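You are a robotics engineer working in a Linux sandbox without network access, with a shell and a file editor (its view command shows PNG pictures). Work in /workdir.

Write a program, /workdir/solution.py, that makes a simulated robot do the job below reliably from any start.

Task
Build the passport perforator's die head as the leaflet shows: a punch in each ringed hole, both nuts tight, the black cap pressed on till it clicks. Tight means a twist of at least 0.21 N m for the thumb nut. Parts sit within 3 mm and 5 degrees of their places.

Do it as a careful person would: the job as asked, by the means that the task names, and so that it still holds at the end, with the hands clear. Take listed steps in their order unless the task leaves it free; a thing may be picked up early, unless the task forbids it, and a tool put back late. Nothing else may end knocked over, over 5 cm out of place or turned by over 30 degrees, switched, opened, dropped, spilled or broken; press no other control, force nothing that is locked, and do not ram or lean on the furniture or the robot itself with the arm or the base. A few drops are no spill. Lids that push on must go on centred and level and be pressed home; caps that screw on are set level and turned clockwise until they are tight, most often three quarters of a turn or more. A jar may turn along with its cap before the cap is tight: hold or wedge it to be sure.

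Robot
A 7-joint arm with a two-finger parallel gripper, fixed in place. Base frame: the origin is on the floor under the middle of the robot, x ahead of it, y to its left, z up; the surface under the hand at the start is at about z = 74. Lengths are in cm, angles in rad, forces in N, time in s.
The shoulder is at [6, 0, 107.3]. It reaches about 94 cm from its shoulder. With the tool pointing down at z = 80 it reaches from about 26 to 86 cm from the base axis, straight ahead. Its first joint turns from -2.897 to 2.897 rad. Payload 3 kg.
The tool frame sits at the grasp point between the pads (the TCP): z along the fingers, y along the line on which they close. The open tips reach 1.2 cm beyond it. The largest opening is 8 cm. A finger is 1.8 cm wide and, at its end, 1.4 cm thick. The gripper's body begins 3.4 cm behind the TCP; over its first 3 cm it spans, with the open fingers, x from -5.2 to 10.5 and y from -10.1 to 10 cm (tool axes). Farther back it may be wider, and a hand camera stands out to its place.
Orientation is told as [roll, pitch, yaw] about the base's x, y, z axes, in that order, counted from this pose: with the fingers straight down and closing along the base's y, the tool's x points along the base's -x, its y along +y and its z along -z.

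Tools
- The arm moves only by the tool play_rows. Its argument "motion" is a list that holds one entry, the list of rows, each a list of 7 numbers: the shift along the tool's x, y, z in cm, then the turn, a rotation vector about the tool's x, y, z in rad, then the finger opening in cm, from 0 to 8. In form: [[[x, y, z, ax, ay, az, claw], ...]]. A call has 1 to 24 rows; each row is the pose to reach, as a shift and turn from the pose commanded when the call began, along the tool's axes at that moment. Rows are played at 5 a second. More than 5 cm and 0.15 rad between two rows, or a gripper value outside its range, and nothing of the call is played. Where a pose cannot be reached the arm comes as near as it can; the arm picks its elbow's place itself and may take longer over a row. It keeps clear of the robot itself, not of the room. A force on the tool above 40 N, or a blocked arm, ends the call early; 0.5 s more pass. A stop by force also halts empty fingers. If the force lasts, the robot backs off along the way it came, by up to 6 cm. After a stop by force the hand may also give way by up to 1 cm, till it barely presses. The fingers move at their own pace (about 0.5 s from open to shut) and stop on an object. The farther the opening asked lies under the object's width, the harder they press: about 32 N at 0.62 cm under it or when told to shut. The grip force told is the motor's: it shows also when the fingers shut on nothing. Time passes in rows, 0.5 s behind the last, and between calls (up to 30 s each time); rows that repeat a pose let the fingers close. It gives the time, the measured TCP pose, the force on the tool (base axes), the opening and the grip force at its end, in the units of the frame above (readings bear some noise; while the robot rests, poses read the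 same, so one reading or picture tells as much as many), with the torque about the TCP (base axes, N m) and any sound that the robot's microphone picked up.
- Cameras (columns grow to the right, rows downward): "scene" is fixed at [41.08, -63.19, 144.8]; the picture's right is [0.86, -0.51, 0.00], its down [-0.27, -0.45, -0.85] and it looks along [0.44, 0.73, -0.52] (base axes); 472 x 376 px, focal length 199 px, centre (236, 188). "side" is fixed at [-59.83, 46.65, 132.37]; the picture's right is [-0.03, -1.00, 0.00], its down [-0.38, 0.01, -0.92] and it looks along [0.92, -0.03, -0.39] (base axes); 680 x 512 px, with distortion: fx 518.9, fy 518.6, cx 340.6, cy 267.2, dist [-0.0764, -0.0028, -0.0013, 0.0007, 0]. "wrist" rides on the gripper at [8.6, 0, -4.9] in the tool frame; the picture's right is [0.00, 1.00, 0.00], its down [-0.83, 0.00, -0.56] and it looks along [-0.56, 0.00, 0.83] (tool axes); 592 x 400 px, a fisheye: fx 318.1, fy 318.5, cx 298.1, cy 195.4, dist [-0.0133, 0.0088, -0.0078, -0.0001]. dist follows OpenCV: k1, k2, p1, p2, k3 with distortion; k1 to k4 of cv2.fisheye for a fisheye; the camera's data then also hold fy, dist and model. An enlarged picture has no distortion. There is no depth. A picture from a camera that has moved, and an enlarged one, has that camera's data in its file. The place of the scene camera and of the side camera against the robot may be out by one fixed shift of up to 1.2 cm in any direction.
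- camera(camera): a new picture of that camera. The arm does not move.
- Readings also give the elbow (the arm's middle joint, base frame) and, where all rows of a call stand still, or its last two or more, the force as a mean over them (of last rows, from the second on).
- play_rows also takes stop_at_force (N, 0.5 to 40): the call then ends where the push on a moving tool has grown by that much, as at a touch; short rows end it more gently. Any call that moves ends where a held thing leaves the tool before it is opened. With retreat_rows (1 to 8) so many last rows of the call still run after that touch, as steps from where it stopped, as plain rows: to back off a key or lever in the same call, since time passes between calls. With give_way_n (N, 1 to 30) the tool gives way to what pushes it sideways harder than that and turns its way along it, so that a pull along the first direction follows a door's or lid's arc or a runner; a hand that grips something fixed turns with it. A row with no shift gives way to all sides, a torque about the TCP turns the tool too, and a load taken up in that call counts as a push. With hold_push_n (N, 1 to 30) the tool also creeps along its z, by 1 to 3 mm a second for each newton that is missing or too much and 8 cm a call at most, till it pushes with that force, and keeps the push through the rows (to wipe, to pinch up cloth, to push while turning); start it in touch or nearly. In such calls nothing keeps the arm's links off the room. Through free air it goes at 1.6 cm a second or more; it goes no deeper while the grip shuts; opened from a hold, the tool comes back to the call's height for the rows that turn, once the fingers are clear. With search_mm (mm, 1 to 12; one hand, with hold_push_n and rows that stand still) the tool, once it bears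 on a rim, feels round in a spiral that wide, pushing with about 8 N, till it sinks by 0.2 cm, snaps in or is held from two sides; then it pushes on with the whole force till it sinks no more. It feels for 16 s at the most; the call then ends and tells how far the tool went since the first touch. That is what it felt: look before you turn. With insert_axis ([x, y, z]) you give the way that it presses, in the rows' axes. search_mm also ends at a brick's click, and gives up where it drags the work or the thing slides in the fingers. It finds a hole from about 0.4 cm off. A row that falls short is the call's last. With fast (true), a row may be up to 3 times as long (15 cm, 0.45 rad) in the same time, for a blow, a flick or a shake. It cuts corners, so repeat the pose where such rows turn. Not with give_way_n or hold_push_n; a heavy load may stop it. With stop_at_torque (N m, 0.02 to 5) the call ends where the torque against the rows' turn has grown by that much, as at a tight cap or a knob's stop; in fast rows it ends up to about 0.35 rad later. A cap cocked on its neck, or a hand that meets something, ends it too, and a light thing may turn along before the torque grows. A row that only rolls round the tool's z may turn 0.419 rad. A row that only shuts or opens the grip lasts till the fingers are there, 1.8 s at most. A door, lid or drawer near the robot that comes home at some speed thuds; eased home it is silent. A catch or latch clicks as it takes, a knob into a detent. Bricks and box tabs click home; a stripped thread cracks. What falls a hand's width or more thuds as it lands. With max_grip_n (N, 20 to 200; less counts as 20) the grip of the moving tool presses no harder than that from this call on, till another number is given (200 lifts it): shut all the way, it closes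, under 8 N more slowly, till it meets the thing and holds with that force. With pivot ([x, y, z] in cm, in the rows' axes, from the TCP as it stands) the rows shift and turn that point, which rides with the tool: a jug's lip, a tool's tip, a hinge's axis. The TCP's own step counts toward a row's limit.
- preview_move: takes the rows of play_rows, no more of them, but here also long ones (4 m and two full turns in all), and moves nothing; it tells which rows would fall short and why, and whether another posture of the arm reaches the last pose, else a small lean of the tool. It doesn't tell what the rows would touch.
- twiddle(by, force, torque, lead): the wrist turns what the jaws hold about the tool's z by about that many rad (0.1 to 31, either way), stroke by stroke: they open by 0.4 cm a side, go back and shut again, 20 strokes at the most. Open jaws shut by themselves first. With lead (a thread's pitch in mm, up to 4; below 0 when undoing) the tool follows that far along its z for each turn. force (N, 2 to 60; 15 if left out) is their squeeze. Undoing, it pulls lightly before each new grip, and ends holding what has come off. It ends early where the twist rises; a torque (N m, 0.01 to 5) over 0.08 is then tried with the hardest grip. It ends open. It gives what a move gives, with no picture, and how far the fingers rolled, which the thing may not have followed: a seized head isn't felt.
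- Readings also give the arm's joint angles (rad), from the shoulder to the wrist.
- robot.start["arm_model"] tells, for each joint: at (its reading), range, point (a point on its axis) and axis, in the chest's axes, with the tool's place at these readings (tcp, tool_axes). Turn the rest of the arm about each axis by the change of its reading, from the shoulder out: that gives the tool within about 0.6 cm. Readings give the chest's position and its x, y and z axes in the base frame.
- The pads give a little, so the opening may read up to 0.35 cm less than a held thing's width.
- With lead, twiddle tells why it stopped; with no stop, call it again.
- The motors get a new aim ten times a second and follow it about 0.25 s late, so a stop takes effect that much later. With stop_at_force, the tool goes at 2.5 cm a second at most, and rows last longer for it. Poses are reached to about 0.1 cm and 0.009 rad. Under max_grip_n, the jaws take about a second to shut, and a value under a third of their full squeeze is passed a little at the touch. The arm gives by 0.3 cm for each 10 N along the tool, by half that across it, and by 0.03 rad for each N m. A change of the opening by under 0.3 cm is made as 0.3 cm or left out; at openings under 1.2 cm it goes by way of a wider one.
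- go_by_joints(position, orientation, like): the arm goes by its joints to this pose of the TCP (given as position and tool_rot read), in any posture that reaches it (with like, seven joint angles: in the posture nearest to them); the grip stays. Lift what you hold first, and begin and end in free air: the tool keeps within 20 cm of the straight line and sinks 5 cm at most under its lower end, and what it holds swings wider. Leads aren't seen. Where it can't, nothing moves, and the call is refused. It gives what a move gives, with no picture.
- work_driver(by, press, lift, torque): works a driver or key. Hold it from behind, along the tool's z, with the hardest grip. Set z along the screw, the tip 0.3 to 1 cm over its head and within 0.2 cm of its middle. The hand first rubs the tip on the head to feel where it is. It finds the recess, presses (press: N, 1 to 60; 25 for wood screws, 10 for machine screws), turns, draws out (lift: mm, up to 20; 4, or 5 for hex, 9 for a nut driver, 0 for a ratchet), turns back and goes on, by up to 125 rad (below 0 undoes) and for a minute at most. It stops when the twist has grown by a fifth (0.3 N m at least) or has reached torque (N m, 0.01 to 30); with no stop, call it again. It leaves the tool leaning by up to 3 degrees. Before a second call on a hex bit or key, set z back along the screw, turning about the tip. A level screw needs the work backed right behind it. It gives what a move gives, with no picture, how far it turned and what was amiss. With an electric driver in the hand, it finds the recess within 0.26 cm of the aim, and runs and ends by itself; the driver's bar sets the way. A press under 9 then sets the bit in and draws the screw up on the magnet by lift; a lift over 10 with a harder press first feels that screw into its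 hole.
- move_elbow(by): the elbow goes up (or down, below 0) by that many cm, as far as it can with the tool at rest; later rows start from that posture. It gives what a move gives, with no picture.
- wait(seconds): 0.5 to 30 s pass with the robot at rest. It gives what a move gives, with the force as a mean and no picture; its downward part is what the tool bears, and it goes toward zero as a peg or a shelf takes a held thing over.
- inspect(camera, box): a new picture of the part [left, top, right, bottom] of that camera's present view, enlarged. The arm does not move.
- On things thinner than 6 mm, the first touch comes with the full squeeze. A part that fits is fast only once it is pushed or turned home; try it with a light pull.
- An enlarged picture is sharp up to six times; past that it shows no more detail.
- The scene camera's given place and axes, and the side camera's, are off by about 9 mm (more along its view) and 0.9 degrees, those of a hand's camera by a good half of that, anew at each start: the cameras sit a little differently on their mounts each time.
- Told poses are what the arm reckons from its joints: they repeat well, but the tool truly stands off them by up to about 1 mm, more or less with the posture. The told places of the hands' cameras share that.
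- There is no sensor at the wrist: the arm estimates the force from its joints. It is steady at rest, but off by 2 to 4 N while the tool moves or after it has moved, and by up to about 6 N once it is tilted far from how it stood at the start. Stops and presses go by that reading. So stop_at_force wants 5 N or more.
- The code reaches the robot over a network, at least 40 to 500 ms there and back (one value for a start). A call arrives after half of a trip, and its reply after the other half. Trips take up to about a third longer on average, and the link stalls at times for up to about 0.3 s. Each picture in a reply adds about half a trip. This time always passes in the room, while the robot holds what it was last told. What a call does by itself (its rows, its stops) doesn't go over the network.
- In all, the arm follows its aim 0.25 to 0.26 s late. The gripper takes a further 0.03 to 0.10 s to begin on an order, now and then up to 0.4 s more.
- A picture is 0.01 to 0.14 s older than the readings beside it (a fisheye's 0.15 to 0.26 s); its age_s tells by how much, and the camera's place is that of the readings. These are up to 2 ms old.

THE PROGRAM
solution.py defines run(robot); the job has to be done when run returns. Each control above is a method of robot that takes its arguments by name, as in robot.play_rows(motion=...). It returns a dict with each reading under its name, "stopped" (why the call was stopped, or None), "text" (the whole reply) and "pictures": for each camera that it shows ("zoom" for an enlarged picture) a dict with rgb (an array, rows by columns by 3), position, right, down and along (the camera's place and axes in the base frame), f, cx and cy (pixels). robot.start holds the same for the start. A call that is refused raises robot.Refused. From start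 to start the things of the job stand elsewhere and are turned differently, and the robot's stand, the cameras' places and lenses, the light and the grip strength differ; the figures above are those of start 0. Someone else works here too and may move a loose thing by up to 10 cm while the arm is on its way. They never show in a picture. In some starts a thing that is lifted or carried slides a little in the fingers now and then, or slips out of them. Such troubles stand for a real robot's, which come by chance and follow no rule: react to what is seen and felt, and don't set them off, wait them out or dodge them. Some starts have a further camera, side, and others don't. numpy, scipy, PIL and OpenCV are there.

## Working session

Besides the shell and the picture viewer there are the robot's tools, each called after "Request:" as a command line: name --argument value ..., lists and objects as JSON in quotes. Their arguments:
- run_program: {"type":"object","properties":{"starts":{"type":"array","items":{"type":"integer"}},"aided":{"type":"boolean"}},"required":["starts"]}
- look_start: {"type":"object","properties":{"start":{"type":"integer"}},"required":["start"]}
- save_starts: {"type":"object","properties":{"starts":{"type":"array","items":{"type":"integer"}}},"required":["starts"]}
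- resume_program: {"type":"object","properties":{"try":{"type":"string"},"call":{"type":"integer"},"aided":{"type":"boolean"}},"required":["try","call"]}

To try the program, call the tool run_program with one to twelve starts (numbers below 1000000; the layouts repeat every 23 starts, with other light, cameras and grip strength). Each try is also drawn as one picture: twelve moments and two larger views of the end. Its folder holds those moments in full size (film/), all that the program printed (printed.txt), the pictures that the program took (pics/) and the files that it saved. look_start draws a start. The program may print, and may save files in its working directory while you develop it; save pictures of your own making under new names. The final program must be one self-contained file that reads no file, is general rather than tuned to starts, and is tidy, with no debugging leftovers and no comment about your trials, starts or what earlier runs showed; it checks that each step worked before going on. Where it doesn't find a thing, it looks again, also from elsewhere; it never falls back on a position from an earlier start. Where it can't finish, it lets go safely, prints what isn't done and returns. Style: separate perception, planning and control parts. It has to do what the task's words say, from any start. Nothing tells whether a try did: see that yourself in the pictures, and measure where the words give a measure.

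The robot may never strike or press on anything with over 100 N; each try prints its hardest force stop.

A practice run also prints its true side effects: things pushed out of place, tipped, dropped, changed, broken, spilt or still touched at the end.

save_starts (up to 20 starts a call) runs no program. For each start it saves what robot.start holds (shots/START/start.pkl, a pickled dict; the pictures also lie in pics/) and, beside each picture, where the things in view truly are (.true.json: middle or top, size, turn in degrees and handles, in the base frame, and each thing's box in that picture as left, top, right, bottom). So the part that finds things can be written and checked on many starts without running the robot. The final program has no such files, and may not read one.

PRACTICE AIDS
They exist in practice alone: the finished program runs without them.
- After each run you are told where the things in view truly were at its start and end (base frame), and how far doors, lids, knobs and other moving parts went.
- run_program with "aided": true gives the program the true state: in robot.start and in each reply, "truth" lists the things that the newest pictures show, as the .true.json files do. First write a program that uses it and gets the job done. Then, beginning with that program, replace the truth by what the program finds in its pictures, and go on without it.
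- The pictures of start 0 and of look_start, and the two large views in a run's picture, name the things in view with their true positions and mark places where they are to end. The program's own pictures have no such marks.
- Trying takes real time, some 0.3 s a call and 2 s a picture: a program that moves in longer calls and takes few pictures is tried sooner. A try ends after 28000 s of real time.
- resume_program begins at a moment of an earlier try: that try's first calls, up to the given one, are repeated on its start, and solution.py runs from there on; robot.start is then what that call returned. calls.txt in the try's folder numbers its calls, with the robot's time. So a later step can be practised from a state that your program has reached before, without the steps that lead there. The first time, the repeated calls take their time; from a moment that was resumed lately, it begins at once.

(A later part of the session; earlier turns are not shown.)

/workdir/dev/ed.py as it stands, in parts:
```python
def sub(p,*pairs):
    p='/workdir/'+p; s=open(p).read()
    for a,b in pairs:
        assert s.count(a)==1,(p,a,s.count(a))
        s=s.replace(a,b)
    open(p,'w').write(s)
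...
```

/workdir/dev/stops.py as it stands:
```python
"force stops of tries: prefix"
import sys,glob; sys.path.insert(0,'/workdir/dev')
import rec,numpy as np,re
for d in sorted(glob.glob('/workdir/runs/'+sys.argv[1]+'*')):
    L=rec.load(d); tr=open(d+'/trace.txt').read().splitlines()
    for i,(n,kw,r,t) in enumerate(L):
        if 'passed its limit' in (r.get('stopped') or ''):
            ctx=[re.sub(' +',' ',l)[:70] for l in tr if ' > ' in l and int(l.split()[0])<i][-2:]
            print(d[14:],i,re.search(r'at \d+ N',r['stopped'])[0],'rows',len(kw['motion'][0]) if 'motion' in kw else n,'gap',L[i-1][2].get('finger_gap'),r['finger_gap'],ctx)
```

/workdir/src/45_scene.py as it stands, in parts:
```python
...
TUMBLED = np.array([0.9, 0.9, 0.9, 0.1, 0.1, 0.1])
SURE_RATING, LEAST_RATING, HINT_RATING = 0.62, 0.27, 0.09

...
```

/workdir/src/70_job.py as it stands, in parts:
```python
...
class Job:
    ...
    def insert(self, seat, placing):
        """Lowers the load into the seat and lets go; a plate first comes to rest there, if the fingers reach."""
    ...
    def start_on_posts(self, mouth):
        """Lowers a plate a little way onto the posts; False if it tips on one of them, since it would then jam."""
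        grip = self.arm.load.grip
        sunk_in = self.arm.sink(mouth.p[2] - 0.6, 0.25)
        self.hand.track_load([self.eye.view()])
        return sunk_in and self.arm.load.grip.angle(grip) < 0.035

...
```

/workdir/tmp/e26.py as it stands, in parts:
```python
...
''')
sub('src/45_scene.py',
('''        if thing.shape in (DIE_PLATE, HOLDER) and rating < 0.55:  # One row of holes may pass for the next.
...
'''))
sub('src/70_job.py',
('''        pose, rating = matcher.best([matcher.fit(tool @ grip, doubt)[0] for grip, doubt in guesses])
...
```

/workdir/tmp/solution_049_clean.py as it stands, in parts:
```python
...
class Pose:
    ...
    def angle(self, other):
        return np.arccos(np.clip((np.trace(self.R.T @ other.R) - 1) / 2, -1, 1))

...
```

Request:
run_program --starts '[1,2,3,5,8,13,17,20]' --aided true

```text
start 1: the program ran to its end; ended at 786 s after 393 calls; force stops 0; side effects: none; picture: runs/052_start1/film.png
truly, at the start (base frame, cm): die shoe middle [24.6, 44.4, 78.5], turned -178.0 degrees; die plate middle [7.5, 53.9, 75.1], turned 43.0 degrees; punch holder middle [12.6, 71.2, 75.9], turned -45.0 degrees; backing plate middle [3.2, 70.7, 76.2], turned 136.0 degrees; die punch middle [64.2, 34.8, 75.9], turned -35.0 degrees; die punch middle [60.1, 31.1, 75.9], turned -77.0 degrees; die punch middle [70.5, 42.0, 75.9], turned 98.0 degrees; die punch middle [74.3, 50.4, 75.9], turned -2.0 degrees; die punch middle [33.7, 24.0, 75.9], turned 152.0 degrees; die punch middle [41.2, 36.5, 75.9], turned 130.0 degrees; die punch middle [46.5, 36.1, 75.9], turned -36.0 degrees; die punch middle [33.4, 64.6, 75.9], turned -78.0 degrees; urethane spring middle [42.5, 14.6, 75.2], turned 150.0 degrees; urethane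 spring middle [34.6, 56.4, 75.2], turned 178.0 degrees; thumb nut middle [48.1, 26.1, 74.7], turned 154.0 degrees; thumb nut middle [62.5, 24.0, 74.7], turned 9.0 degrees
truly, at the end (base frame, cm): die shoe middle [24.6, 44.4, 78.5], turned -178.0 degrees; die plate middle [24.6, 44.4, 76.1], turned 2.0 degrees; punch holder middle [24.6, 44.5, 79.4], turned 2.0 degrees; backing plate middle [24.5, 44.4, 81.7], turned -178.0 degrees; die punch middle [24.5, 46.2, 79.0], turned 85.0 degrees; die punch middle [24.6, 42.6, 79.0], turned -40.0 degrees; die punch middle [28.8, 42.8, 79.0], turned 84.0 degrees; die punch middle [28.7, 46.4, 79.0], turned -43.0 degrees; die punch middle [20.5, 42.6, 79.0], turned -114.0 degrees; die punch middle [20.3, 46.0, 79.0], turned -165.0 degrees; die punch middle [22.5, 44.4, 79.0], turned -97.0 degrees; die punch middle [26.7, 44.5, 79.0], turned -133.0 degrees; urethane spring middle [31.5, 44.7, 77.6], turned -167.0 degrees; urethane spring middle [17.5, 44.2, 77.6], turned -171.0 degrees; thumb nut middle [48.1, 26.1, 74.7], turned 154.0 degrees; thumb nut middle [62.5, 24.0, 74.7], turned 9.0 degrees
Stopped: dev stop. Not done: seat a thumb nut (2x), run down a thumb nut (2x), tighten a thumb nut (2x), seat a cap (1x), press the cap home (1x).
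calls 393 sim 786 real 1177 cpu 154 drops 0 MB 213

start 2: the program ran to its end; ended at 806 s after 423 calls; force stops 0; side effects: none; picture: runs/052_start2/film.png
truly, at the start (base frame, cm): die shoe middle [49.7, 37.4, 78.5], turned -148.0 degrees; die plate middle [20.8, 47.3, 75.1], turned 93.0 degrees; punch holder middle [28.5, 57.5, 75.9], turned -37.0 degrees; backing plate middle [33.7, 64.6, 76.2], turned -37.0 degrees; die punch middle [75.8, 7.2, 75.9], turned -135.0 degrees; die punch middle [49.2, 53.8, 75.9], turned -109.0 degrees; die punch middle [41.3, 43.8, 75.9], turned -17.0 degrees; die punch middle [40.1, 21.2, 75.9], turned -48.0 degrees; die punch middle [78.4, 10.0, 75.9], turned 118.0 degrees; die punch middle [68.9, 33.6, 75.9], turned 27.0 degrees; die punch middle [52.8, 26.2, 75.9], turned -167.0 degrees; die punch middle [61.4, 21.6, 75.9], turned -57.0 degrees; urethane spring middle [58.2, 18.6, 75.2], turned 159.0 degrees; urethane spring middle [52.2, 14.0, 75.2], turned 127.0 degrees; thumb nut middle [58.5, 32.7, 74.7], turned 180.0 degrees; thumb nut middle [65.4, 14.9, 74.7], turned 119.0 degrees
truly, at the end (base frame, cm): die shoe middle [49.7, 37.3, 78.5], turned -148.0 degrees; die plate middle [49.7, 37.4, 76.1], turned 31.0 degrees; punch holder middle [49.7, 37.4, 79.4], turned -148.0 degrees; backing plate middle [49.7, 37.4, 81.7], turned 32.0 degrees; die punch middle [47.9, 36.3, 79.0], turned 149.0 degrees; die punch middle [50.7, 35.9, 79.0], turned -127.0 degrees; die punch middle [51.5, 38.5, 79.0], turned -6.0 degrees; die punch middle [52.3, 41.1, 79.0], turned 51.0 degrees; die punch middle [47.1, 33.7, 79.0], turned 55.0 degrees; die punch middle [45.2, 36.8, 79.0], turned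 -176.0 degrees; die punch middle [54.3, 38.1, 79.0], turned -164.0 degrees; die punch middle [48.8, 38.9, 79.0], turned -124.0 degrees; urethane spring middle [43.8, 33.7, 77.6], turned -176.0 degrees; urethane spring middle [55.7, 41.0, 77.6], turned 146.0 degrees; thumb nut middle [58.5, 32.7, 74.7], turned 180.0 degrees; thumb nut middle [65.4, 14.9, 74.7], turned 119.0 degrees
Stopped: dev stop. Not done: seat a thumb nut (2x), run down a thumb nut (2x), tighten a thumb nut (2x), seat a cap (1x), press the cap home (1x).
calls 423 sim 806 real 1221 cpu 142 drops 0 MB 218

start 3: the program ran to its end; ended at 1029 s after 514 calls; force stops 0; side effects: none; picture: runs/052_start3/film.png
truly, at the start (base frame, cm): die shoe middle [39.7, 35.7, 78.5], turned -116.0 degrees; die plate middle [20.0, 58.4, 75.6], turned -32.0 degrees; punch holder middle [34.4, 48.5, 74.5], turned 56.0 degrees; backing plate middle [27.4, 77.7, 76.2], turned -10.0 degrees; die punch middle [59.4, 45.1, 75.9], turned -123.0 degrees; die punch middle [73.0, 21.9, 75.9], turned 26.0 degrees; die punch middle [80.8, 40.7, 75.9], turned -146.0 degrees; die punch middle [68.8, 18.0, 75.9], turned -40.0 degrees; die punch middle [51.3, 32.6, 75.9], turned -120.0 degrees; die punch middle [67.8, 39.9, 75.9], turned -148.0 degrees; die punch middle [58.1, 21.6, 75.9], turned -96.0 degrees; die punch middle [49.9, 28.0, 75.9], turned -129.0 degrees; urethane spring middle [44.5, 56.9, 75.2], turned -161.0 degrees; urethane spring middle [60.7, 13.2, 75.2], turned 138.0 degrees; thumb nut middle [50.4, 22.1, 74.7], turned 147.0 degrees; thumb nut middle [54.6, 43.8, 74.7], turned -95.0 degrees
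truly, at the end (base frame, cm): die shoe middle [39.6, 35.7, 78.5], turned -116.0 degrees; die plate middle [39.7, 35.8, 76.1], turned -116.0 degrees; punch holder middle [39.7, 35.7, 79.4], turned 64.0 degrees; backing plate middle [39.6, 35.7, 81.7], turned -116.0 degrees; die punch middle [41.3, 34.9, 79.0], turned 5.0 degrees; die punch middle [39.9, 40.3, 79.0], turned -39.0 degrees; die punch middle [43.1, 38.7, 79.0], turned 110.0 degrees; die punch middle [40.6, 37.6, 79.0], turned 23.0 degrees; urethane spring middle [36.6, 29.4, 77.6], turned -175.0 degrees; urethane spring middle [42.7, 42.1, 77.6], turned 176.0 degrees; thumb nut middle [50.4, 22.1, 74.7], turned 147.0 degrees; thumb nut middle [54.6, 43.8, 74.7], turned -95.0 degrees; strike cap middle [80.2, 16.9, 74.9], turned -85.0 degrees; punch block middle [67.2, 31.8, 75.2], turned -45.0 degrees; leaflet middle [63.5, 63.8, 87.3], turned -45.0 degrees; die plate rest middle [25.3, 70.2, 74.7], turned -37.0 degrees
Stopped: dev stop. Not done: seat a thumb nut (2x), run down a thumb nut (2x), tighten a thumb nut (2x), seat a cap (1x), press the cap home (1x).
calls 514 sim 1029 real 1561 cpu 201 drops 0 MB 208

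start 5: the program ran to its end; ended at 773 s after 423 calls; force stops 1, the hardest at 40 N; side effects: none; picture: runs/052_start5/film.png
truly, at the start (base frame, cm): die shoe middle [57.0, 34.5, 78.5], turned -39.0 degrees; die plate middle [27.0, 37.7, 74.3], turned -54.0 degrees; punch holder middle [43.3, 75.6, 74.5], turned 25.0 degrees; backing plate middle [53.5, 55.2, 75.8], turned -44.0 degrees; die punch middle [65.3, 25.3, 75.9], turned -45.0 degrees; die punch middle [43.7, 36.0, 75.9], turned 123.0 degrees; die punch middle [69.1, 34.2, 75.9], turned -99.0 degrees; die punch middle [73.8, -1.9, 75.9], turned -34.0 degrees; die punch middle [53.3, 15.5, 75.9], turned 147.0 degrees; die punch middle [58.9, 19.0, 75.9], turned 171.0 degrees; die punch middle [65.1, 39.8, 75.9], turned 37.0 degrees; die punch middle [49.8, 24.3, 75.9], turned 128.0 degrees; urethane spring middle [55.3, 9.4, 75.2], turned 76.0 degrees; urethane spring middle [83.5, 27.1, 75.2], turned -58.0 degrees; thumb nut middle [65.3, 15.4, 74.7], turned -135.0 degrees; thumb nut middle [75.9, 9.3, 74.7], turned 81.0 degrees
truly, at the end (base frame, cm): die shoe middle [57.0, 34.5, 78.5], turned -39.0 degrees; die plate middle [57.0, 34.4, 76.1], turned -39.0 degrees; punch holder middle [57.0, 34.5, 79.4], turned -39.0 degrees; backing plate middle [57.0, 34.5, 81.7], turned -39.0 degrees; die punch middle [55.9, 33.1, 79.0], turned 150.0 degrees; die punch middle [61.4, 33.3, 79.0], turned -132.0 degrees; die punch middle [52.6, 35.7, 79.0], turned 134.0 degrees; die punch middle [54.9, 38.5, 79.0], turned -31.0 degrees; die punch middle [58.1, 35.9, 79.0], turned -47.0 degrees; die punch middle [59.2, 30.5, 79.0], turned 46.0 degrees; urethane spring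 middle [51.5, 38.9, 77.6], turned 110.0 degrees; urethane spring middle [62.5, 30.1, 77.6], turned -48.0 degrees; thumb nut middle [65.3, 15.4, 74.7], turned -135.0 degrees; thumb nut middle [75.9, 9.3, 74.7], turned 81.0 degrees; strike cap middle [86.1, 11.3, 74.9], turned 69.0 degrees; leaflet middle [74.9, 53.7, 87.3], turned -45.0 degrees
Stopped: dev stop. Not done: seat a thumb nut (2x), run down a thumb nut (2x), tighten a thumb nut (2x), seat a cap (1x), press the cap home (1x).
calls 423 sim 773 real 1174 cpu 157 drops 0 MB 221

start 8: the program ran to its end; ended at 977 s after 468 calls; force stops 0; side effects: none; picture: runs/052_start8/film.png
truly, at the start (base frame, cm): die shoe middle [43.3, 38.9, 78.5], turned 132.0 degrees; die plate middle [19.6, 45.2, 75.2], turned 87.0 degrees; punch holder middle [28.6, 59.3, 75.9], turned -56.0 degrees; backing plate middle [31.6, 71.3, 76.1], turned -42.0 degrees; die punch middle [88.8, 26.2, 75.9], turned 168.0 degrees; die punch middle [57.4, 36.2, 75.9], turned -27.0 degrees; die punch middle [58.8, 26.2, 75.9], turned 43.0 degrees; die punch middle [57.0, 41.2, 75.9], turned 91.0 degrees; die punch middle [68.8, 3.5, 75.9], turned 148.0 degrees; die punch middle [45.9, 26.1, 75.9], turned 159.0 degrees; die punch middle [45.1, 16.9, 75.9], turned 86.0 degrees; die punch middle [59.8, 29.7, 75.9], turned -52.0 degrees; urethane spring middle [50.7, 49.6, 75.2], turned 43.0 degrees; urethane spring middle [55.6, 8.9, 75.2], turned -158.0 degrees; thumb nut middle [33.6, 33.7, 74.7], turned -38.0 degrees; thumb nut middle [51.6, 25.6, 74.7], turned -173.0 degrees
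truly, at the end (base frame, cm): die shoe middle [43.4, 38.9, 78.5], turned 132.0 degrees; die plate middle [43.3, 38.9, 76.1], turned 131.0 degrees; punch holder middle [43.3, 39.0, 79.4], turned -49.0 degrees; backing plate middle [43.3, 38.9, 81.7], turned -48.0 degrees; die punch middle [47.4, 37.0, 79.0], turned 175.0 degrees; die punch middle [44.7, 37.3, 79.0], turned 32.0 degrees; die punch middle [39.2, 41.0, 79.0], turned -92.0 degrees; die punch middle [44.7, 34.7, 79.0], turned -153.0 degrees; die punch middle [44.7, 40.2, 79.0], turned 49.0 degrees; die punch middle [42.0, 43.3, 79.0], turned 140.0 degrees; die punch middle [42.0, 40.6, 79.0], turned 32.0 degrees; die punch middle [42.0, 37.8, 79.0], turned 139.0 degrees; urethane spring middle [48.0, 33.7, 77.6], turned 28.0 degrees; urethane spring middle [38.7, 44.2, 77.6], turned -117.0 degrees; thumb nut middle [33.6, 33.6, 74.7], turned -38.0 degrees; thumb nut middle [51.6, 25.6, 74.7], turned -173.0 degrees
Stopped: dev stop. Not done: seat a thumb nut (2x), run down a thumb nut (2x), tighten a thumb nut (2x), seat a cap (1x), press the cap home (1x).
calls 468 sim 977 real 1498 cpu 250 drops 0 MB 236

start 13: the program ran to its end; ended at 861 s after 403 calls; force stops 0; side effects: none; picture: runs/052_start13/film.png
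truly, at the start (base frame, cm): die shoe middle [33.4, 52.5, 78.5], turned 140.0 degrees; die plate middle [-0.6, 60.8, 75.3], turned 27.0 degrees; punch holder middle [13.7, 45.5, 74.5], turned 38.0 degrees; backing plate middle [11.9, 82.9, 76.2], turned 125.0 degrees; die punch middle [17.4, 40.4, 75.9], turned 142.0 degrees; die punch middle [24.6, 46.0, 75.9], turned 114.0 degrees; die punch middle [21.5, 35.0, 75.9], turned -69.0 degrees; die punch middle [66.2, 26.8, 75.9], turned 115.0 degrees; die punch middle [39.5, 41.2, 75.9], turned -65.0 degrees; die punch middle [58.4, 20.6, 75.9], turned -92.0 degrees; die punch middle [45.9, 17.1, 75.9], turned -160.0 degrees; die punch middle [41.0, 11.3, 75.9], turned 166.0 degrees; urethane spring middle [36.3, 38.4, 75.2], turned -157.0 degrees; urethane spring middle [62.8, 39.7, 75.2], turned -72.0 degrees; thumb nut middle [56.6, 16.3, 74.7], turned 61.0 degrees; thumb nut middle [53.4, 10.9, 74.7], turned -169.0 degrees
truly, at the end (base frame, cm): die shoe middle [33.4, 52.5, 78.5], turned 140.0 degrees; die plate middle [33.4, 52.5, 76.1], turned -40.0 degrees; punch holder middle [33.3, 52.5, 79.4], turned -40.0 degrees; backing plate middle [33.4, 52.5, 81.7], turned 140.0 degrees; die punch middle [34.9, 51.2, 79.0], turned 102.0 degrees; die punch middle [32.2, 51.1, 79.0], turned 164.0 degrees; die punch middle [35.4, 48.4, 79.0], turned -179.0 degrees; die punch middle [29.0, 53.8, 79.0], turned -139.0 degrees; die punch middle [31.8, 53.9, 79.0], turned -165.0 degrees; die punch middle [31.2, 56.6, 79.0], turned 62.0 degrees; die punch middle [34.4, 53.9, 79.0], turned 23.0 degrees; die punch middle [37.7, 51.2, 79.0], turned 165.0 degrees; urethane spring middle [28.1, 57.0, 77.6], turned -145.0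 degrees; urethane spring middle [38.8, 48.0, 77.6], turned -52.0 degrees; thumb nut middle [56.6, 16.3, 74.7], turned 61.0 degrees; thumb nut middle [53.4, 10.9, 74.7], turned -169.0 degrees
Stopped: dev stop. Not done: seat a thumb nut (2x), run down a thumb nut (2x), tighten a thumb nut (2x), seat a cap (1x), press the cap home (1x).
calls 403 sim 861 real 1271 cpu 148 drops 0 MB 212

start 17: the program ran to its end; ended at 751 s after 397 calls; force stops 0; side effects: none; picture: runs/052_start17/film.png
truly, at the start (base frame, cm): die shoe middle [34.9, 51.7, 78.5], turned -46.0 degrees; die plate middle [10.0, 56.7, 75.1], turned 22.0 degrees; punch holder middle [20.0, 44.8, 74.5], turned 57.0 degrees; backing plate middle [1.8, 76.5, 75.9], turned -39.0 degrees; die punch middle [61.7, 28.2, 75.9], turned -37.0 degrees; die punch middle [40.2, 56.5, 75.9], turned 32.0 degrees; die punch middle [59.0, 46.0, 75.9], turned 59.0 degrees; die punch middle [21.4, 69.1, 75.9], turned -48.0 degrees; die punch middle [55.0, 24.3, 75.9], turned -157.0 degrees; die punch middle [73.8, 35.8, 75.9], turned -83.0 degrees; die punch middle [50.5, 26.0, 75.9], turned -79.0 degrees; die punch middle [40.6, 39.7, 75.9], turned -8.0 degrees; urethane spring middle [43.0, 20.0, 75.2], turned 11.0 degrees; urethane spring middle [44.1, 29.8, 75.2], turned -125.0 degrees; thumb nut middle [31.6, 31.5, 74.7], turned 24.0 degrees; thumb nut middle [28.9, 40.7, 74.7], turned -88.0 degrees
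truly, at the end (base frame, cm): die shoe middle [34.9, 51.7, 78.5], turned -46.0 degrees; die plate middle [35.0, 51.8, 76.1], turned -46.0 degrees; punch holder middle [34.9, 51.7, 79.4], turned 134.0 degrees; backing plate middle [34.8, 51.7, 81.7], turned -46.0 degrees; die punch middle [36.2, 52.9, 79.0], turned 52.0 degrees; die punch middle [33.6, 50.4, 79.0], turned -2.0 degrees; die punch middle [36.4, 50.2, 79.0], turned 106.0 degrees; die punch middle [36.5, 47.4, 79.0], turned -37.0 degrees; die punch middle [33.4, 53.2, 79.0], turned 161.0 degrees; die punch middle [39.1, 49.9, 79.0], turned -56.0 degrees; die punch middle [30.7, 53.4, 79.0], turned -73.0 degrees; die punch middle [33.3, 56.0, 79.0], turned 73.0 degrees; urethane spring middle [30.1, 56.8, 77.6], turned 56.0 degrees; urethane spring middle [39.8, 46.7, 77.6], turned -112.0 degrees; thumb nut middle [31.6, 31.5, 74.7], turned 24.0 degrees; thumb nut middle [28.9, 40.7, 74.7], turned -88.0 degrees
Stopped: dev stop. Not done: seat a thumb nut (2x), run down a thumb nut (2x), tighten a thumb nut (2x), seat a cap (1x), press the cap home (1x).
calls 397 sim 751 real 1177 cpu 193 drops 0 MB 215

start 20: the program ran to its end; ended at 895 s after 433 calls; force stops 0; side effects: none; picture: runs/052_start20/film.png
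truly, at the start (base frame, cm): die shoe middle [47.9, 44.0, 78.5], turned 143.0 degrees; die plate middle [23.9, 37.4, 74.3], turned -33.0 degrees; punch holder middle [33.2, 57.1, 75.9], turned -11.0 degrees; backing plate middle [44.7, 31.1, 74.8], turned 140.0 degrees; die punch middle [35.6, 20.4, 75.9], turned 54.0 degrees; die punch middle [80.7, 16.7, 75.9], turned -169.0 degrees; die punch middle [48.4, 18.3, 75.9], turned 118.0 degrees; die punch middle [60.6, 6.9, 75.9], turned 75.0 degrees; die punch middle [62.4, 12.6, 75.9], turned -137.0 degrees; die punch middle [65.4, 33.8, 75.9], turned 174.0 degrees; die punch middle [64.4, 8.3, 75.9], turned -88.0 degrees; die punch middle [73.3, 9.7, 75.9], turned -131.0 degrees; urethane spring middle [39.3, 22.4, 75.2], turned -23.0 degrees; urethane spring middle [53.6, 6.2, 75.2], turned 103.0 degrees; thumb nut middle [53.5, 22.6, 74.7], turned -59.0 degrees; thumb nut middle [92.4, 14.4, 74.7], turned 136.0 degrees
truly, at the end (base frame, cm): die shoe middle [47.9, 44.0, 78.5], turned 143.0 degrees; die plate middle [47.9, 44.1, 76.1], turned -37.0 degrees; punch holder middle [47.9, 44.0, 79.4], turned -37.0 degrees; backing plate middle [47.9, 44.0, 81.7], turned 143.0 degrees; die punch middle [43.5, 45.0, 79.0], turned 82.0 degrees; die punch middle [52.3, 42.9, 79.0], turned -137.0 degrees; die punch middle [45.6, 47.9, 79.0], turned 98.0 degrees; die punch middle [46.1, 45.3, 79.0], turned 108.0 degrees; die punch middle [46.8, 42.6, 79.0], turned -157.0 degrees; die punch middle [50.2, 40.1, 79.0], turned -12.0 degrees; die punch middle [49.0, 45.4, 79.0], turned -12.0 degrees; die punch middle [49.6, 42.7, 79.0], turned 81.0 degrees; urethane spring middle [42.3, 48.3, 77.6], turned -13.0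 degrees; urethane spring middle [53.4, 39.8, 77.6], turned 137.0 degrees; thumb nut middle [53.5, 22.6, 74.7], turned -59.0 degrees; thumb nut middle [92.4, 14.4, 74.7], turned 136.0 degrees
Stopped: dev stop. Not done: seat a thumb nut (2x), run down a thumb nut (2x), tighten a thumb nut (2x), seat a cap (1x), press the cap home (1x).
calls 433 sim 895 real 1453 cpu 172 drops 0 MB 206
```

```bash
cd /workdir && for s in 1 2 3 5 8 13 17 20; do echo == $s; grep "MOUTH" runs/052_start$s/trace.txt | sed 's/.*MOUTH //; s/slid.*true//' | tr '\n' ';' | sed 's/punch holder/H/g; s/die plate/D/g; s/backing plate/B/g; s/turned //g'; echo; grep "RATED" runs/052_start$s/trace.txt | awk '{printf "%s%s ", $5, ($8=="[]"?"":"*")}'; echo; grep -o "MISHAP.*" runs/052_start$s/trace.txt | sort | uniq -c | sed 's/  */ /g; s/MISHAP //' | tr '\n' ';'; echo; done; python dev/stops.py 052 2>&1 | tail -5 | cut -c1-200; timeout 200 python dev/before_plate.py 052
```

```text
== 1
D False 0.045  tilt [3];D True 0.001  tilt [0];H False 0.051  tilt [3];H True 0.001  tilt [0];B False 0.056  tilt [4];B True 0.001  tilt [0];
0.85* 0.17* 0.88* 0.81* 0.86* 0.80* 0.85* 0.84* 0.51* 0.88* 
 1 the backing plate doesn't go home; 1 the backing plate slipped out of the fingers; 1 the die plate doesn't go home; 1 the punch holder doesn't go home; 2 the punch isn't in its seat;
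== 2
D True 0.001  tilt [0];D True 0.001  tilt [0];H False 0.051  tilt [3];H True 0.001  tilt [0];B True 0.013  tilt [1];B True 0.003  tilt [0];
0.87* 0.88* 0.55* 0.88* 0.86* 0.87* 0.84* 0.47* 0.80* 0.86* 
 1 the backing plate isn't in its seat; 1 the die plate doesn't go home; 1 the fingers didn't shut on the die plate; 1 the punch holder doesn't go home; 2 the punch isn't in its seat;
== 3
D False 0.057  tilt [3];D True 0.001  tilt [0];H False 0.054  tilt [4];H True 0.001  tilt [0];B False 0.055  tilt [3];B True 0.005  tilt [1];
0.91* 0.87* 0.88* 0.45* 0.87* 0.79* -0.03* 0.78* 0.80* 0.85* 0.89* 
 1 a part has left its seat; 1 the backing plate doesn't go home; 1 the die plate doesn't go home; 2 the punch doesn't go home; 1 the punch holder doesn't go home; 2 the punch isn't in its seat; 1 things have moved round the punch;
== 5
D False 0.063  tilt [5];D True 0.001  tilt [0];H False 0.064  tilt [4];H False 0.016  tilt [0];H True 0.000  tilt [0];B True 0.012  tilt [1];
0.83* 0.81* 0.56* 0.84* 0.83* 0.85* 0.84* 0.59* 0.86* 0.84* 
 1 the die plate doesn't go home; 1 the fingers didn't get down round the die plate; 2 the punch holder doesn't go home; 2 the punch isn't in its seat;
== 8
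D False 0.057  tilt [176];D True 0.000  tilt [180];H False 0.062  tilt [4];H True 0.001  tilt [0];B False 0.041  tilt [3];B True 0.007  tilt [0];
0.50* 0.80* 0.76* 0.79* 0.77* 0.80* 0.83* 0.77* 0.84* 0.07* 0.81* 
 1 a part has left its seat; 1 the backing plate doesn't go home; 1 the die plate doesn't go home; 1 the die plate slipped out of the fingers; 1 the punch holder doesn't go home; 1 the punch holder slipped out of the fingers; 2 the punch isn't in its seat;
== 13
D True 0.008  tilt [0];H False 0.041  tilt [3];H True 0.001  tilt [0];B False 0.082  tilt [5];B True 0.002  tilt [0];
0.82* 0.83* 0.04* 0.84* 0.82* 0.82* 0.83* 0.49* 0.85* 0.82* 
 1 the backing plate doesn't go home; 1 the punch holder doesn't go home; 2 the punch isn't in its seat;
== 17
D False 0.069  tilt [4];D True 0.002  tilt [1];H False 0.055  tilt [4];H True 0.000  tilt [0];B False 0.061  tilt [4];B True 0.003  tilt [0];
0.87* 0.80* -0.09* 0.85* 0.73* 0.75* 0.81* 0.07* 0.87* 0.84* 
 1 the backing plate doesn't go home; 1 the die plate doesn't go home; 1 the punch holder doesn't go home; 1 the punch isn't in its place; 2 the punch isn't in its seat;
== 20
D True 0.002  tilt [0];H True 0.020  tilt [1];B False 0.086  tilt [5];B True 0.003  tilt [1];
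0.84* 0.76* 0.84* 0.82* 0.28* 0.71* 0.80* 0.82* 0.56* 0.45* 0.84* 
 1 the backing plate doesn't go home; 4 the punch isn't in its seat;
052_start5 418 at 40 N rows 21 gap 1.56 1.56 [' 411 758.9 > insert backing plate[0. 0. 6.9] drop 0.00 [56.99 34.61 80', ' 417 767.5 > wiggle 0.15']
```

View /workdir/tmp/a.png

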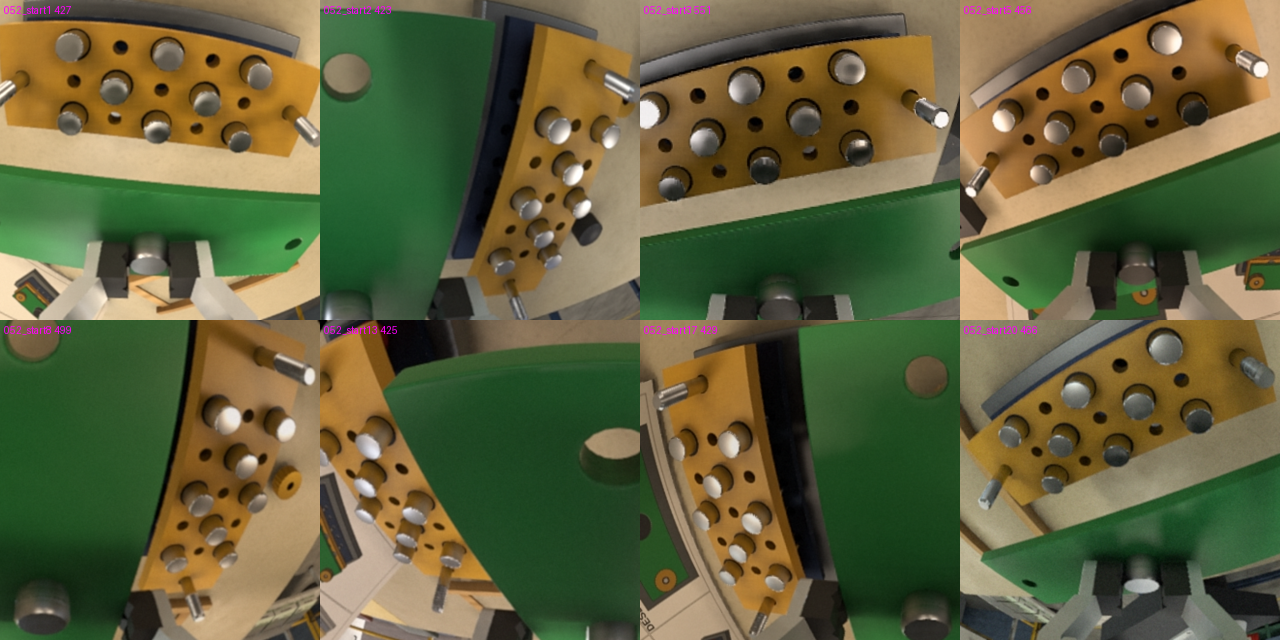

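```bash
cd /workdir && grep -n "DROP\|RATED\|revised\|MISHAP\|fit punch 0.[0-9]* d" runs/052_start20/trace.txt | awk '/DROP|RATED|revised|MISHAP/' | cut -c1-200 | tail -24; echo; awk '$1>=405' runs/052_start5/trace.txt | cut -c1-170 | head -24
```

```text
175: 147  286.4    RATED 0.84 0.84 true []
206: 171  330.4    RATED 0.76 0.76 true []
235: 190  368.0    RATED 0.84 0.84 true []
266: 208  399.2    RATED 0.82 0.82 true []
294: 227  446.8   DROP toppled 1.4442445694605306
298: 229  446.8    RATED 0.28 0.28 true [([45.5, 43.4, 80.4], 82)]
300: 229  446.8    MISHAP the punch isn't in its seat
313: 240  469.7    revised: gone | new punch@[44.13 44.7  80.18]T1.45 err [0.05 0.06 0.01] | missing []
342: 262  522.5    RATED 0.71 0.71 true []
344: 262  522.5    MISHAP the punch isn't in its seat
355: 271  540.7    revised: gone | new punch@[46.73 42.53 77.04] err [ 0.03 -0.05 -0.06] | missing []
383: 290  585.7    RATED 0.80 0.80 true []
412: 308  615.9    RATED 0.82 0.82 true []
439: 329  663.8   DROP toppled 1.4505893533456222
443: 331  663.8    RATED 0.56 0.56 true [([42.4, 45.9, 80.4], 84)]
445: 331  663.8    MISHAP the punch isn't in its seat
456: 340  683.4    revised: gone | new punch@[40.99 47.14 80.16]T1.45 err [ 0.01  0.01 -0.01] | missing []
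488: 364  743.3    RATED 0.45 0.45 true [([44.2, 44.5, 80.4], 84)]
490: 364  743.3    MISHAP the punch isn't in its seat
502: 375  766.1    revised: gone | new punch@[43.11 46.02 80.15]T1.45 err [ 0.11  0.06 -0.02] | missing []
540: 402  837.8    RATED 0.84 0.84 true []
570: 418  870.1    MISHAP the backing plate doesn't go home

 406  752.0      feel e [ 0.04 -0.01  0.02] 
 407  753.0      fingers 0.0 1.56
 408  755.4      feel e [ 0.02 -0.05 -0.04] 
 409  756.5   > sight backing plate[0.  0.  6.9]
 410  758.9    went [59.69 38.05 86.93]/[ 0.47 -0.   -0.01] e [-0.09 -0.02  0.03] q [-0.25  1.78  0.18  0.04]
 411  758.9    load backing plate 0.68 d [-0.03  0.01  0.01] [ 0.01 -0.    0.  ] err [-0.06  0.03 -0.06]
 411  758.9    load backing plate 0.68 d [-0.01 -0.02  0.01] [ 0.01 -0.01  0.  ] err [-0.06  0.03 -0.06]
 411  758.9    load backing plate 0.68 d [-0.03  0.01  0.01] [ 0.01 -0.    0.  ] err [-0.06  0.03 -0.06]
 411  758.9    fit stack 0.66 d [-0.04 -0.08  0.04] [0. 0. 0.] err [-0.09  0.    0.04]
 411  758.9    stack die shoe [56.91 34.5  74.04] 2.466 err [-0.09  0.    0.04]
 411  758.9    stack die shoe [56.92 34.52 74.03] 2.468 err [-0.08  0.02  0.03]
 411  758.9   = drop 0.00 [56.92 34.52 80.93]/[ 0.   -0.    2.47] grip [0.05 0.02 2.16]/[-1.99 -0.    0.01]
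 411  758.9   INJECTED backing plate [ 0.   -0.12 -0.09]
 411  758.9   > insert backing plate[0.  0.  6.9] drop 0.00 [56.99 34.61 80.93]/[ 0.   -0.    2.46]
 414  762.9    lined [-0.    0.01  0.28] [ 0.02  0.04 -0.01]
 415  764.8    feel e [-0.   -0.01  0.  ] 
 416  764.8    load backing plate 0.66 d [-0.04  0.    0.  ] [0.   0.01 0.  ] err [-0.04 -0.01  0.01]
 416  764.8    load backing plate 0.66 d [-0.03 -0.01  0.  ] [-0.01  0.01  0.  ] err [-0.04 -0.    0.01]
 416  764.8    load backing plate 0.66 d [-0.04  0.    0.  ] [0.   0.01 0.  ] err [-0.04 -0.01  0.01]
 416  764.8    MOUTH backing plate True turned 0.012 slid [ 0.04 -0.   -0.  ] true tilt [1]
 417  767.5    feel e [0.06 0.   0.3 ] 
 417  767.5    > wiggle 0.15
 418  768.5    > release [0. 0. 4.]
 419  769.4     fingers 2.6 2.55
```

```bash
cd /workdir && python - <<'EOF'
import sys; sys.path.insert(0,'dev')
from ed import sub
sub('src/45_scene.py',("= 0.62, 0.27, 0.09","= 0.65, 0.27, 0.09"))
sub('src/70_job.py',("grip.angle(grip) < 0.035","grip.angle(grip) < 0.03"))
EOF
echo '{}' > dev/cfg.json; dev/build.sh; awk 'length>120' solution.py; grep -n "open(\|pickle\|truth\|print(" solution.py; cp solution.py tmp/solution_053_clean.py; rm -rf tmp/src_053; cp -r src tmp/src_053; diff tmp/solution_049_clean.py solution.py; cat src/00_head.py
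```

```text
2513 lines
2260:            print(f"Stopped: {trouble}. Not done: {left}.")
2262:            print("The die head is built.")
2285:            print(f"The hand isn't clear: {trouble}.")
924c924
< LEAST_RATING, HINT_RATING = 0.27, 0.09
---
> SURE_RATING, LEAST_RATING, HINT_RATING = 0.65, 0.27, 0.09
998c998
< def odds(pose):
---
> def odds(shape, pose):
1000c1000
<     return 0.75 if pose.p[2] < TABLE - 1 else 1.5
---
>     return 0.8 if shape is PUNCH and pose.tilt < 0.3 else 1.5
1131c1131
<         return [(pose, support * odds(pose) * ramp(novel.paint(pose), 0.15, 0.6)) for pose, support in fits]
---
>         return [(pose, support * odds(shape, pose) * ramp(novel.paint(pose), 0.15, 0.6)) for pose, support in fits]
1143,1145c1143,1149
<         """The poses of a part that has fallen onto a post or into a hole of the stack."""
<         return [seat.pose(base) for seat in NICHES for base in self.stack()
<                 if seat.shape is shape and base.shape is seat.base]
---
>         """The poses of a part that has fallen onto a post or into a hole of the stack, or leans with its tip at one."""
>         poses = [seat.pose(base) for seat in NICHES for base in self.stack()
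>                  if seat.shape is shape and base.shape is seat.base]
>         holes = [pose(SHANK * UP) for pose in poses
>                  if shape is PUNCH and all(pose.distance(part.pose) > 0.5 for part in self.seated)]
>         leans = [turn(yaw * UP) @ turn((0.6, 0, 0)) for yaw in np.arange(8) * np.pi / 4]
>         return poses + [Pose(hole, axes) for hole in holes for axes in leans]
1186c1190
<     def locate(self, thing, views, doubt):
---
>     def locate(self, thing, views, doubt, least=LEAST_RATING):
1195c1199
<         return pose if rating > LEAST_RATING else None
---
>         return pose if rating > least else None
1501a1506,1510
> def end_on(grip, shape):
>     """Whether a part is a punch that is held so that its head hides its shank from the camera."""
>     return shape is PUNCH and grip.R[:, 2] @ unit(CAMERA_PLACE - grip(SHANK * UP)) > 0.96
> 
> 
1868a1878,1887
>     def sink(self, height, slack):
>         """Feels straight down to a height and wiggles where it sticks; False if it stays higher by the slack."""
>         for reach in (0.18, 0.18, 0.35, 0):
>             self.feel(Pose((*self.aim.p[:2], height), self.aim.R), 0.25)
>             if self.pose.p[2] < height + slack:
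>                 return True
>             if reach:
>                 self.wiggle(reach)
>         return False
> 
2126,2127c2145,2146
<         load, tool = self.arm.load, self.arm.pose
<         square = squeezed(load.grip, load.thing.shape)
---
>         load, tool, shape = self.arm.load, self.arm.pose, self.arm.load.thing.shape
>         square = squeezed(load.grip, shape)
2130c2149
<         if load.thing.shape is NUT:
---
>         if shape is NUT:
2133,2134c2152,2153
<         matcher = Matcher(load.thing.shape, views, self.scene.things, tool.R, tool.R @ (0.4 * UP - square.p))
<         fits = [matcher.fit(tool @ grip, doubt, either_way=load.thing.shape.round) for grip, doubt in guesses]
---
>         matcher = Matcher(shape, views, self.scene.things, tool.R, tool.R @ (0.4 * UP - square.p))
>         fits = [matcher.fit(tool @ grip, doubt, either_way=shape.round) for grip, doubt in guesses]
2135a2155,2156
>         if end_on(square, shape) and end_on(tool.inverse() @ pose, shape):  # Its tilt then doesn't show, and is kept.
>             pose, rating = matcher.fit(tool @ square, (0.3, 0.04, 0.3, 0.005, 0.005, 0.005), either_way=False)
2375,2388c2396,2415
<         tool = placing.goal @ self.arm.load.grip.inverse()
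<         lowest = tool.p[2] + (placing.drop or (0.05 if seat.shape.round else -0.12))
<         self.arm.move(tool.raised(seat.entry + 1.6))
<         self.arm.line_up(tool.raised(seat.entry + 0.3))
<         for reach in (0.18, 0.18, 0.35, 0):
<             self.arm.feel(Pose((*self.arm.aim.p[:2], lowest), self.arm.aim.R), 0.25)
<             if self.arm.pose.p[2] - tool.p[2] - placing.drop < 0.3:
<                 if seat.shape is BACKING_PLATE:
<                     self.arm.wiggle(0.15)  # One end may hang on the shoulder that the posts have just over this seat.
<                 return self.hand.release(max(4.0, seat.entry - placing.drop) * UP)
<             if reach:
<                 self.arm.wiggle(reach)
<         self.arm.load.misses += 1
<         raise Mishap(f"the {seat.shape.name} doesn't go home")
---
>         load = self.arm.load
>         mouth = (placing.goal @ load.grip.inverse()).raised(seat.entry)
>         self.arm.move(mouth.raised(1.6))
>         self.arm.line_up(mouth.raised(0.3))
>         started = seat.shape.round or self.start_on_posts(mouth)
>         home = (placing.goal @ load.grip.inverse()).p[2] + placing.drop
>         beyond = 0.0 if placing.drop else -0.05 if seat.shape.round else 0.12
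>         if not started or not self.arm.sink(home - beyond, beyond + 0.3):
>             load.misses += 1
>             raise Mishap(f"the {seat.shape.name} doesn't go home")
>         if seat.shape is BACKING_PLATE:
>             self.arm.wiggle(0.15)  # One end may hang on the shoulder that the posts have just over this seat.
>         self.hand.release(max(4.0, seat.entry - placing.drop) * UP)
> 
>     def start_on_posts(self, mouth):
>         """Lowers a plate a little way onto the posts; False if it tips on one of them, since it would then jam."""
>         grip = self.arm.load.grip
>         sunk_in = self.arm.sink(mouth.p[2] - 0.6, 0.25)
>         self.hand.track_load([self.eye.view()])
>         return sunk_in and self.arm.load.grip.angle(grip) < 0.03
2391,2392c2418,2419
<         """Checks by a view that the part has come to rest in its seat."""
<         base = self.base(seat.base)
---
>         """Checks that the part has come to rest in its seat; a punch by a close-up, as it may lie on its ring."""
>         base, small = self.base(seat.base), part.shape is PUNCH
2395a2423,2424
>         if small:
>             views.append(self.eye.close_up(part.pose(PUNCH.height * UP), 3.2))
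2397c2426,2427
<         pose = self.scene.locate(part, views, (0.04, 0.04, 0.3, 0.01, 0.01, 0.005))
---
>         least = SURE_RATING if small else LEAST_RATING
>         pose = self.scene.locate(part, views[-1:], (0.04, 0.04, 0.3, 0.01, 0.01, 0.005), least)
2399a2430,2431
>             if small:
>                 self.scene.forget(part)
"""Builds the passport perforator's die head.

Perception fits models of the parts to the wrist camera's pictures, planning finds grasps and
paths that keep clear of the other things, and control carries the leaflet's steps out and
checks each of them.
"""
```

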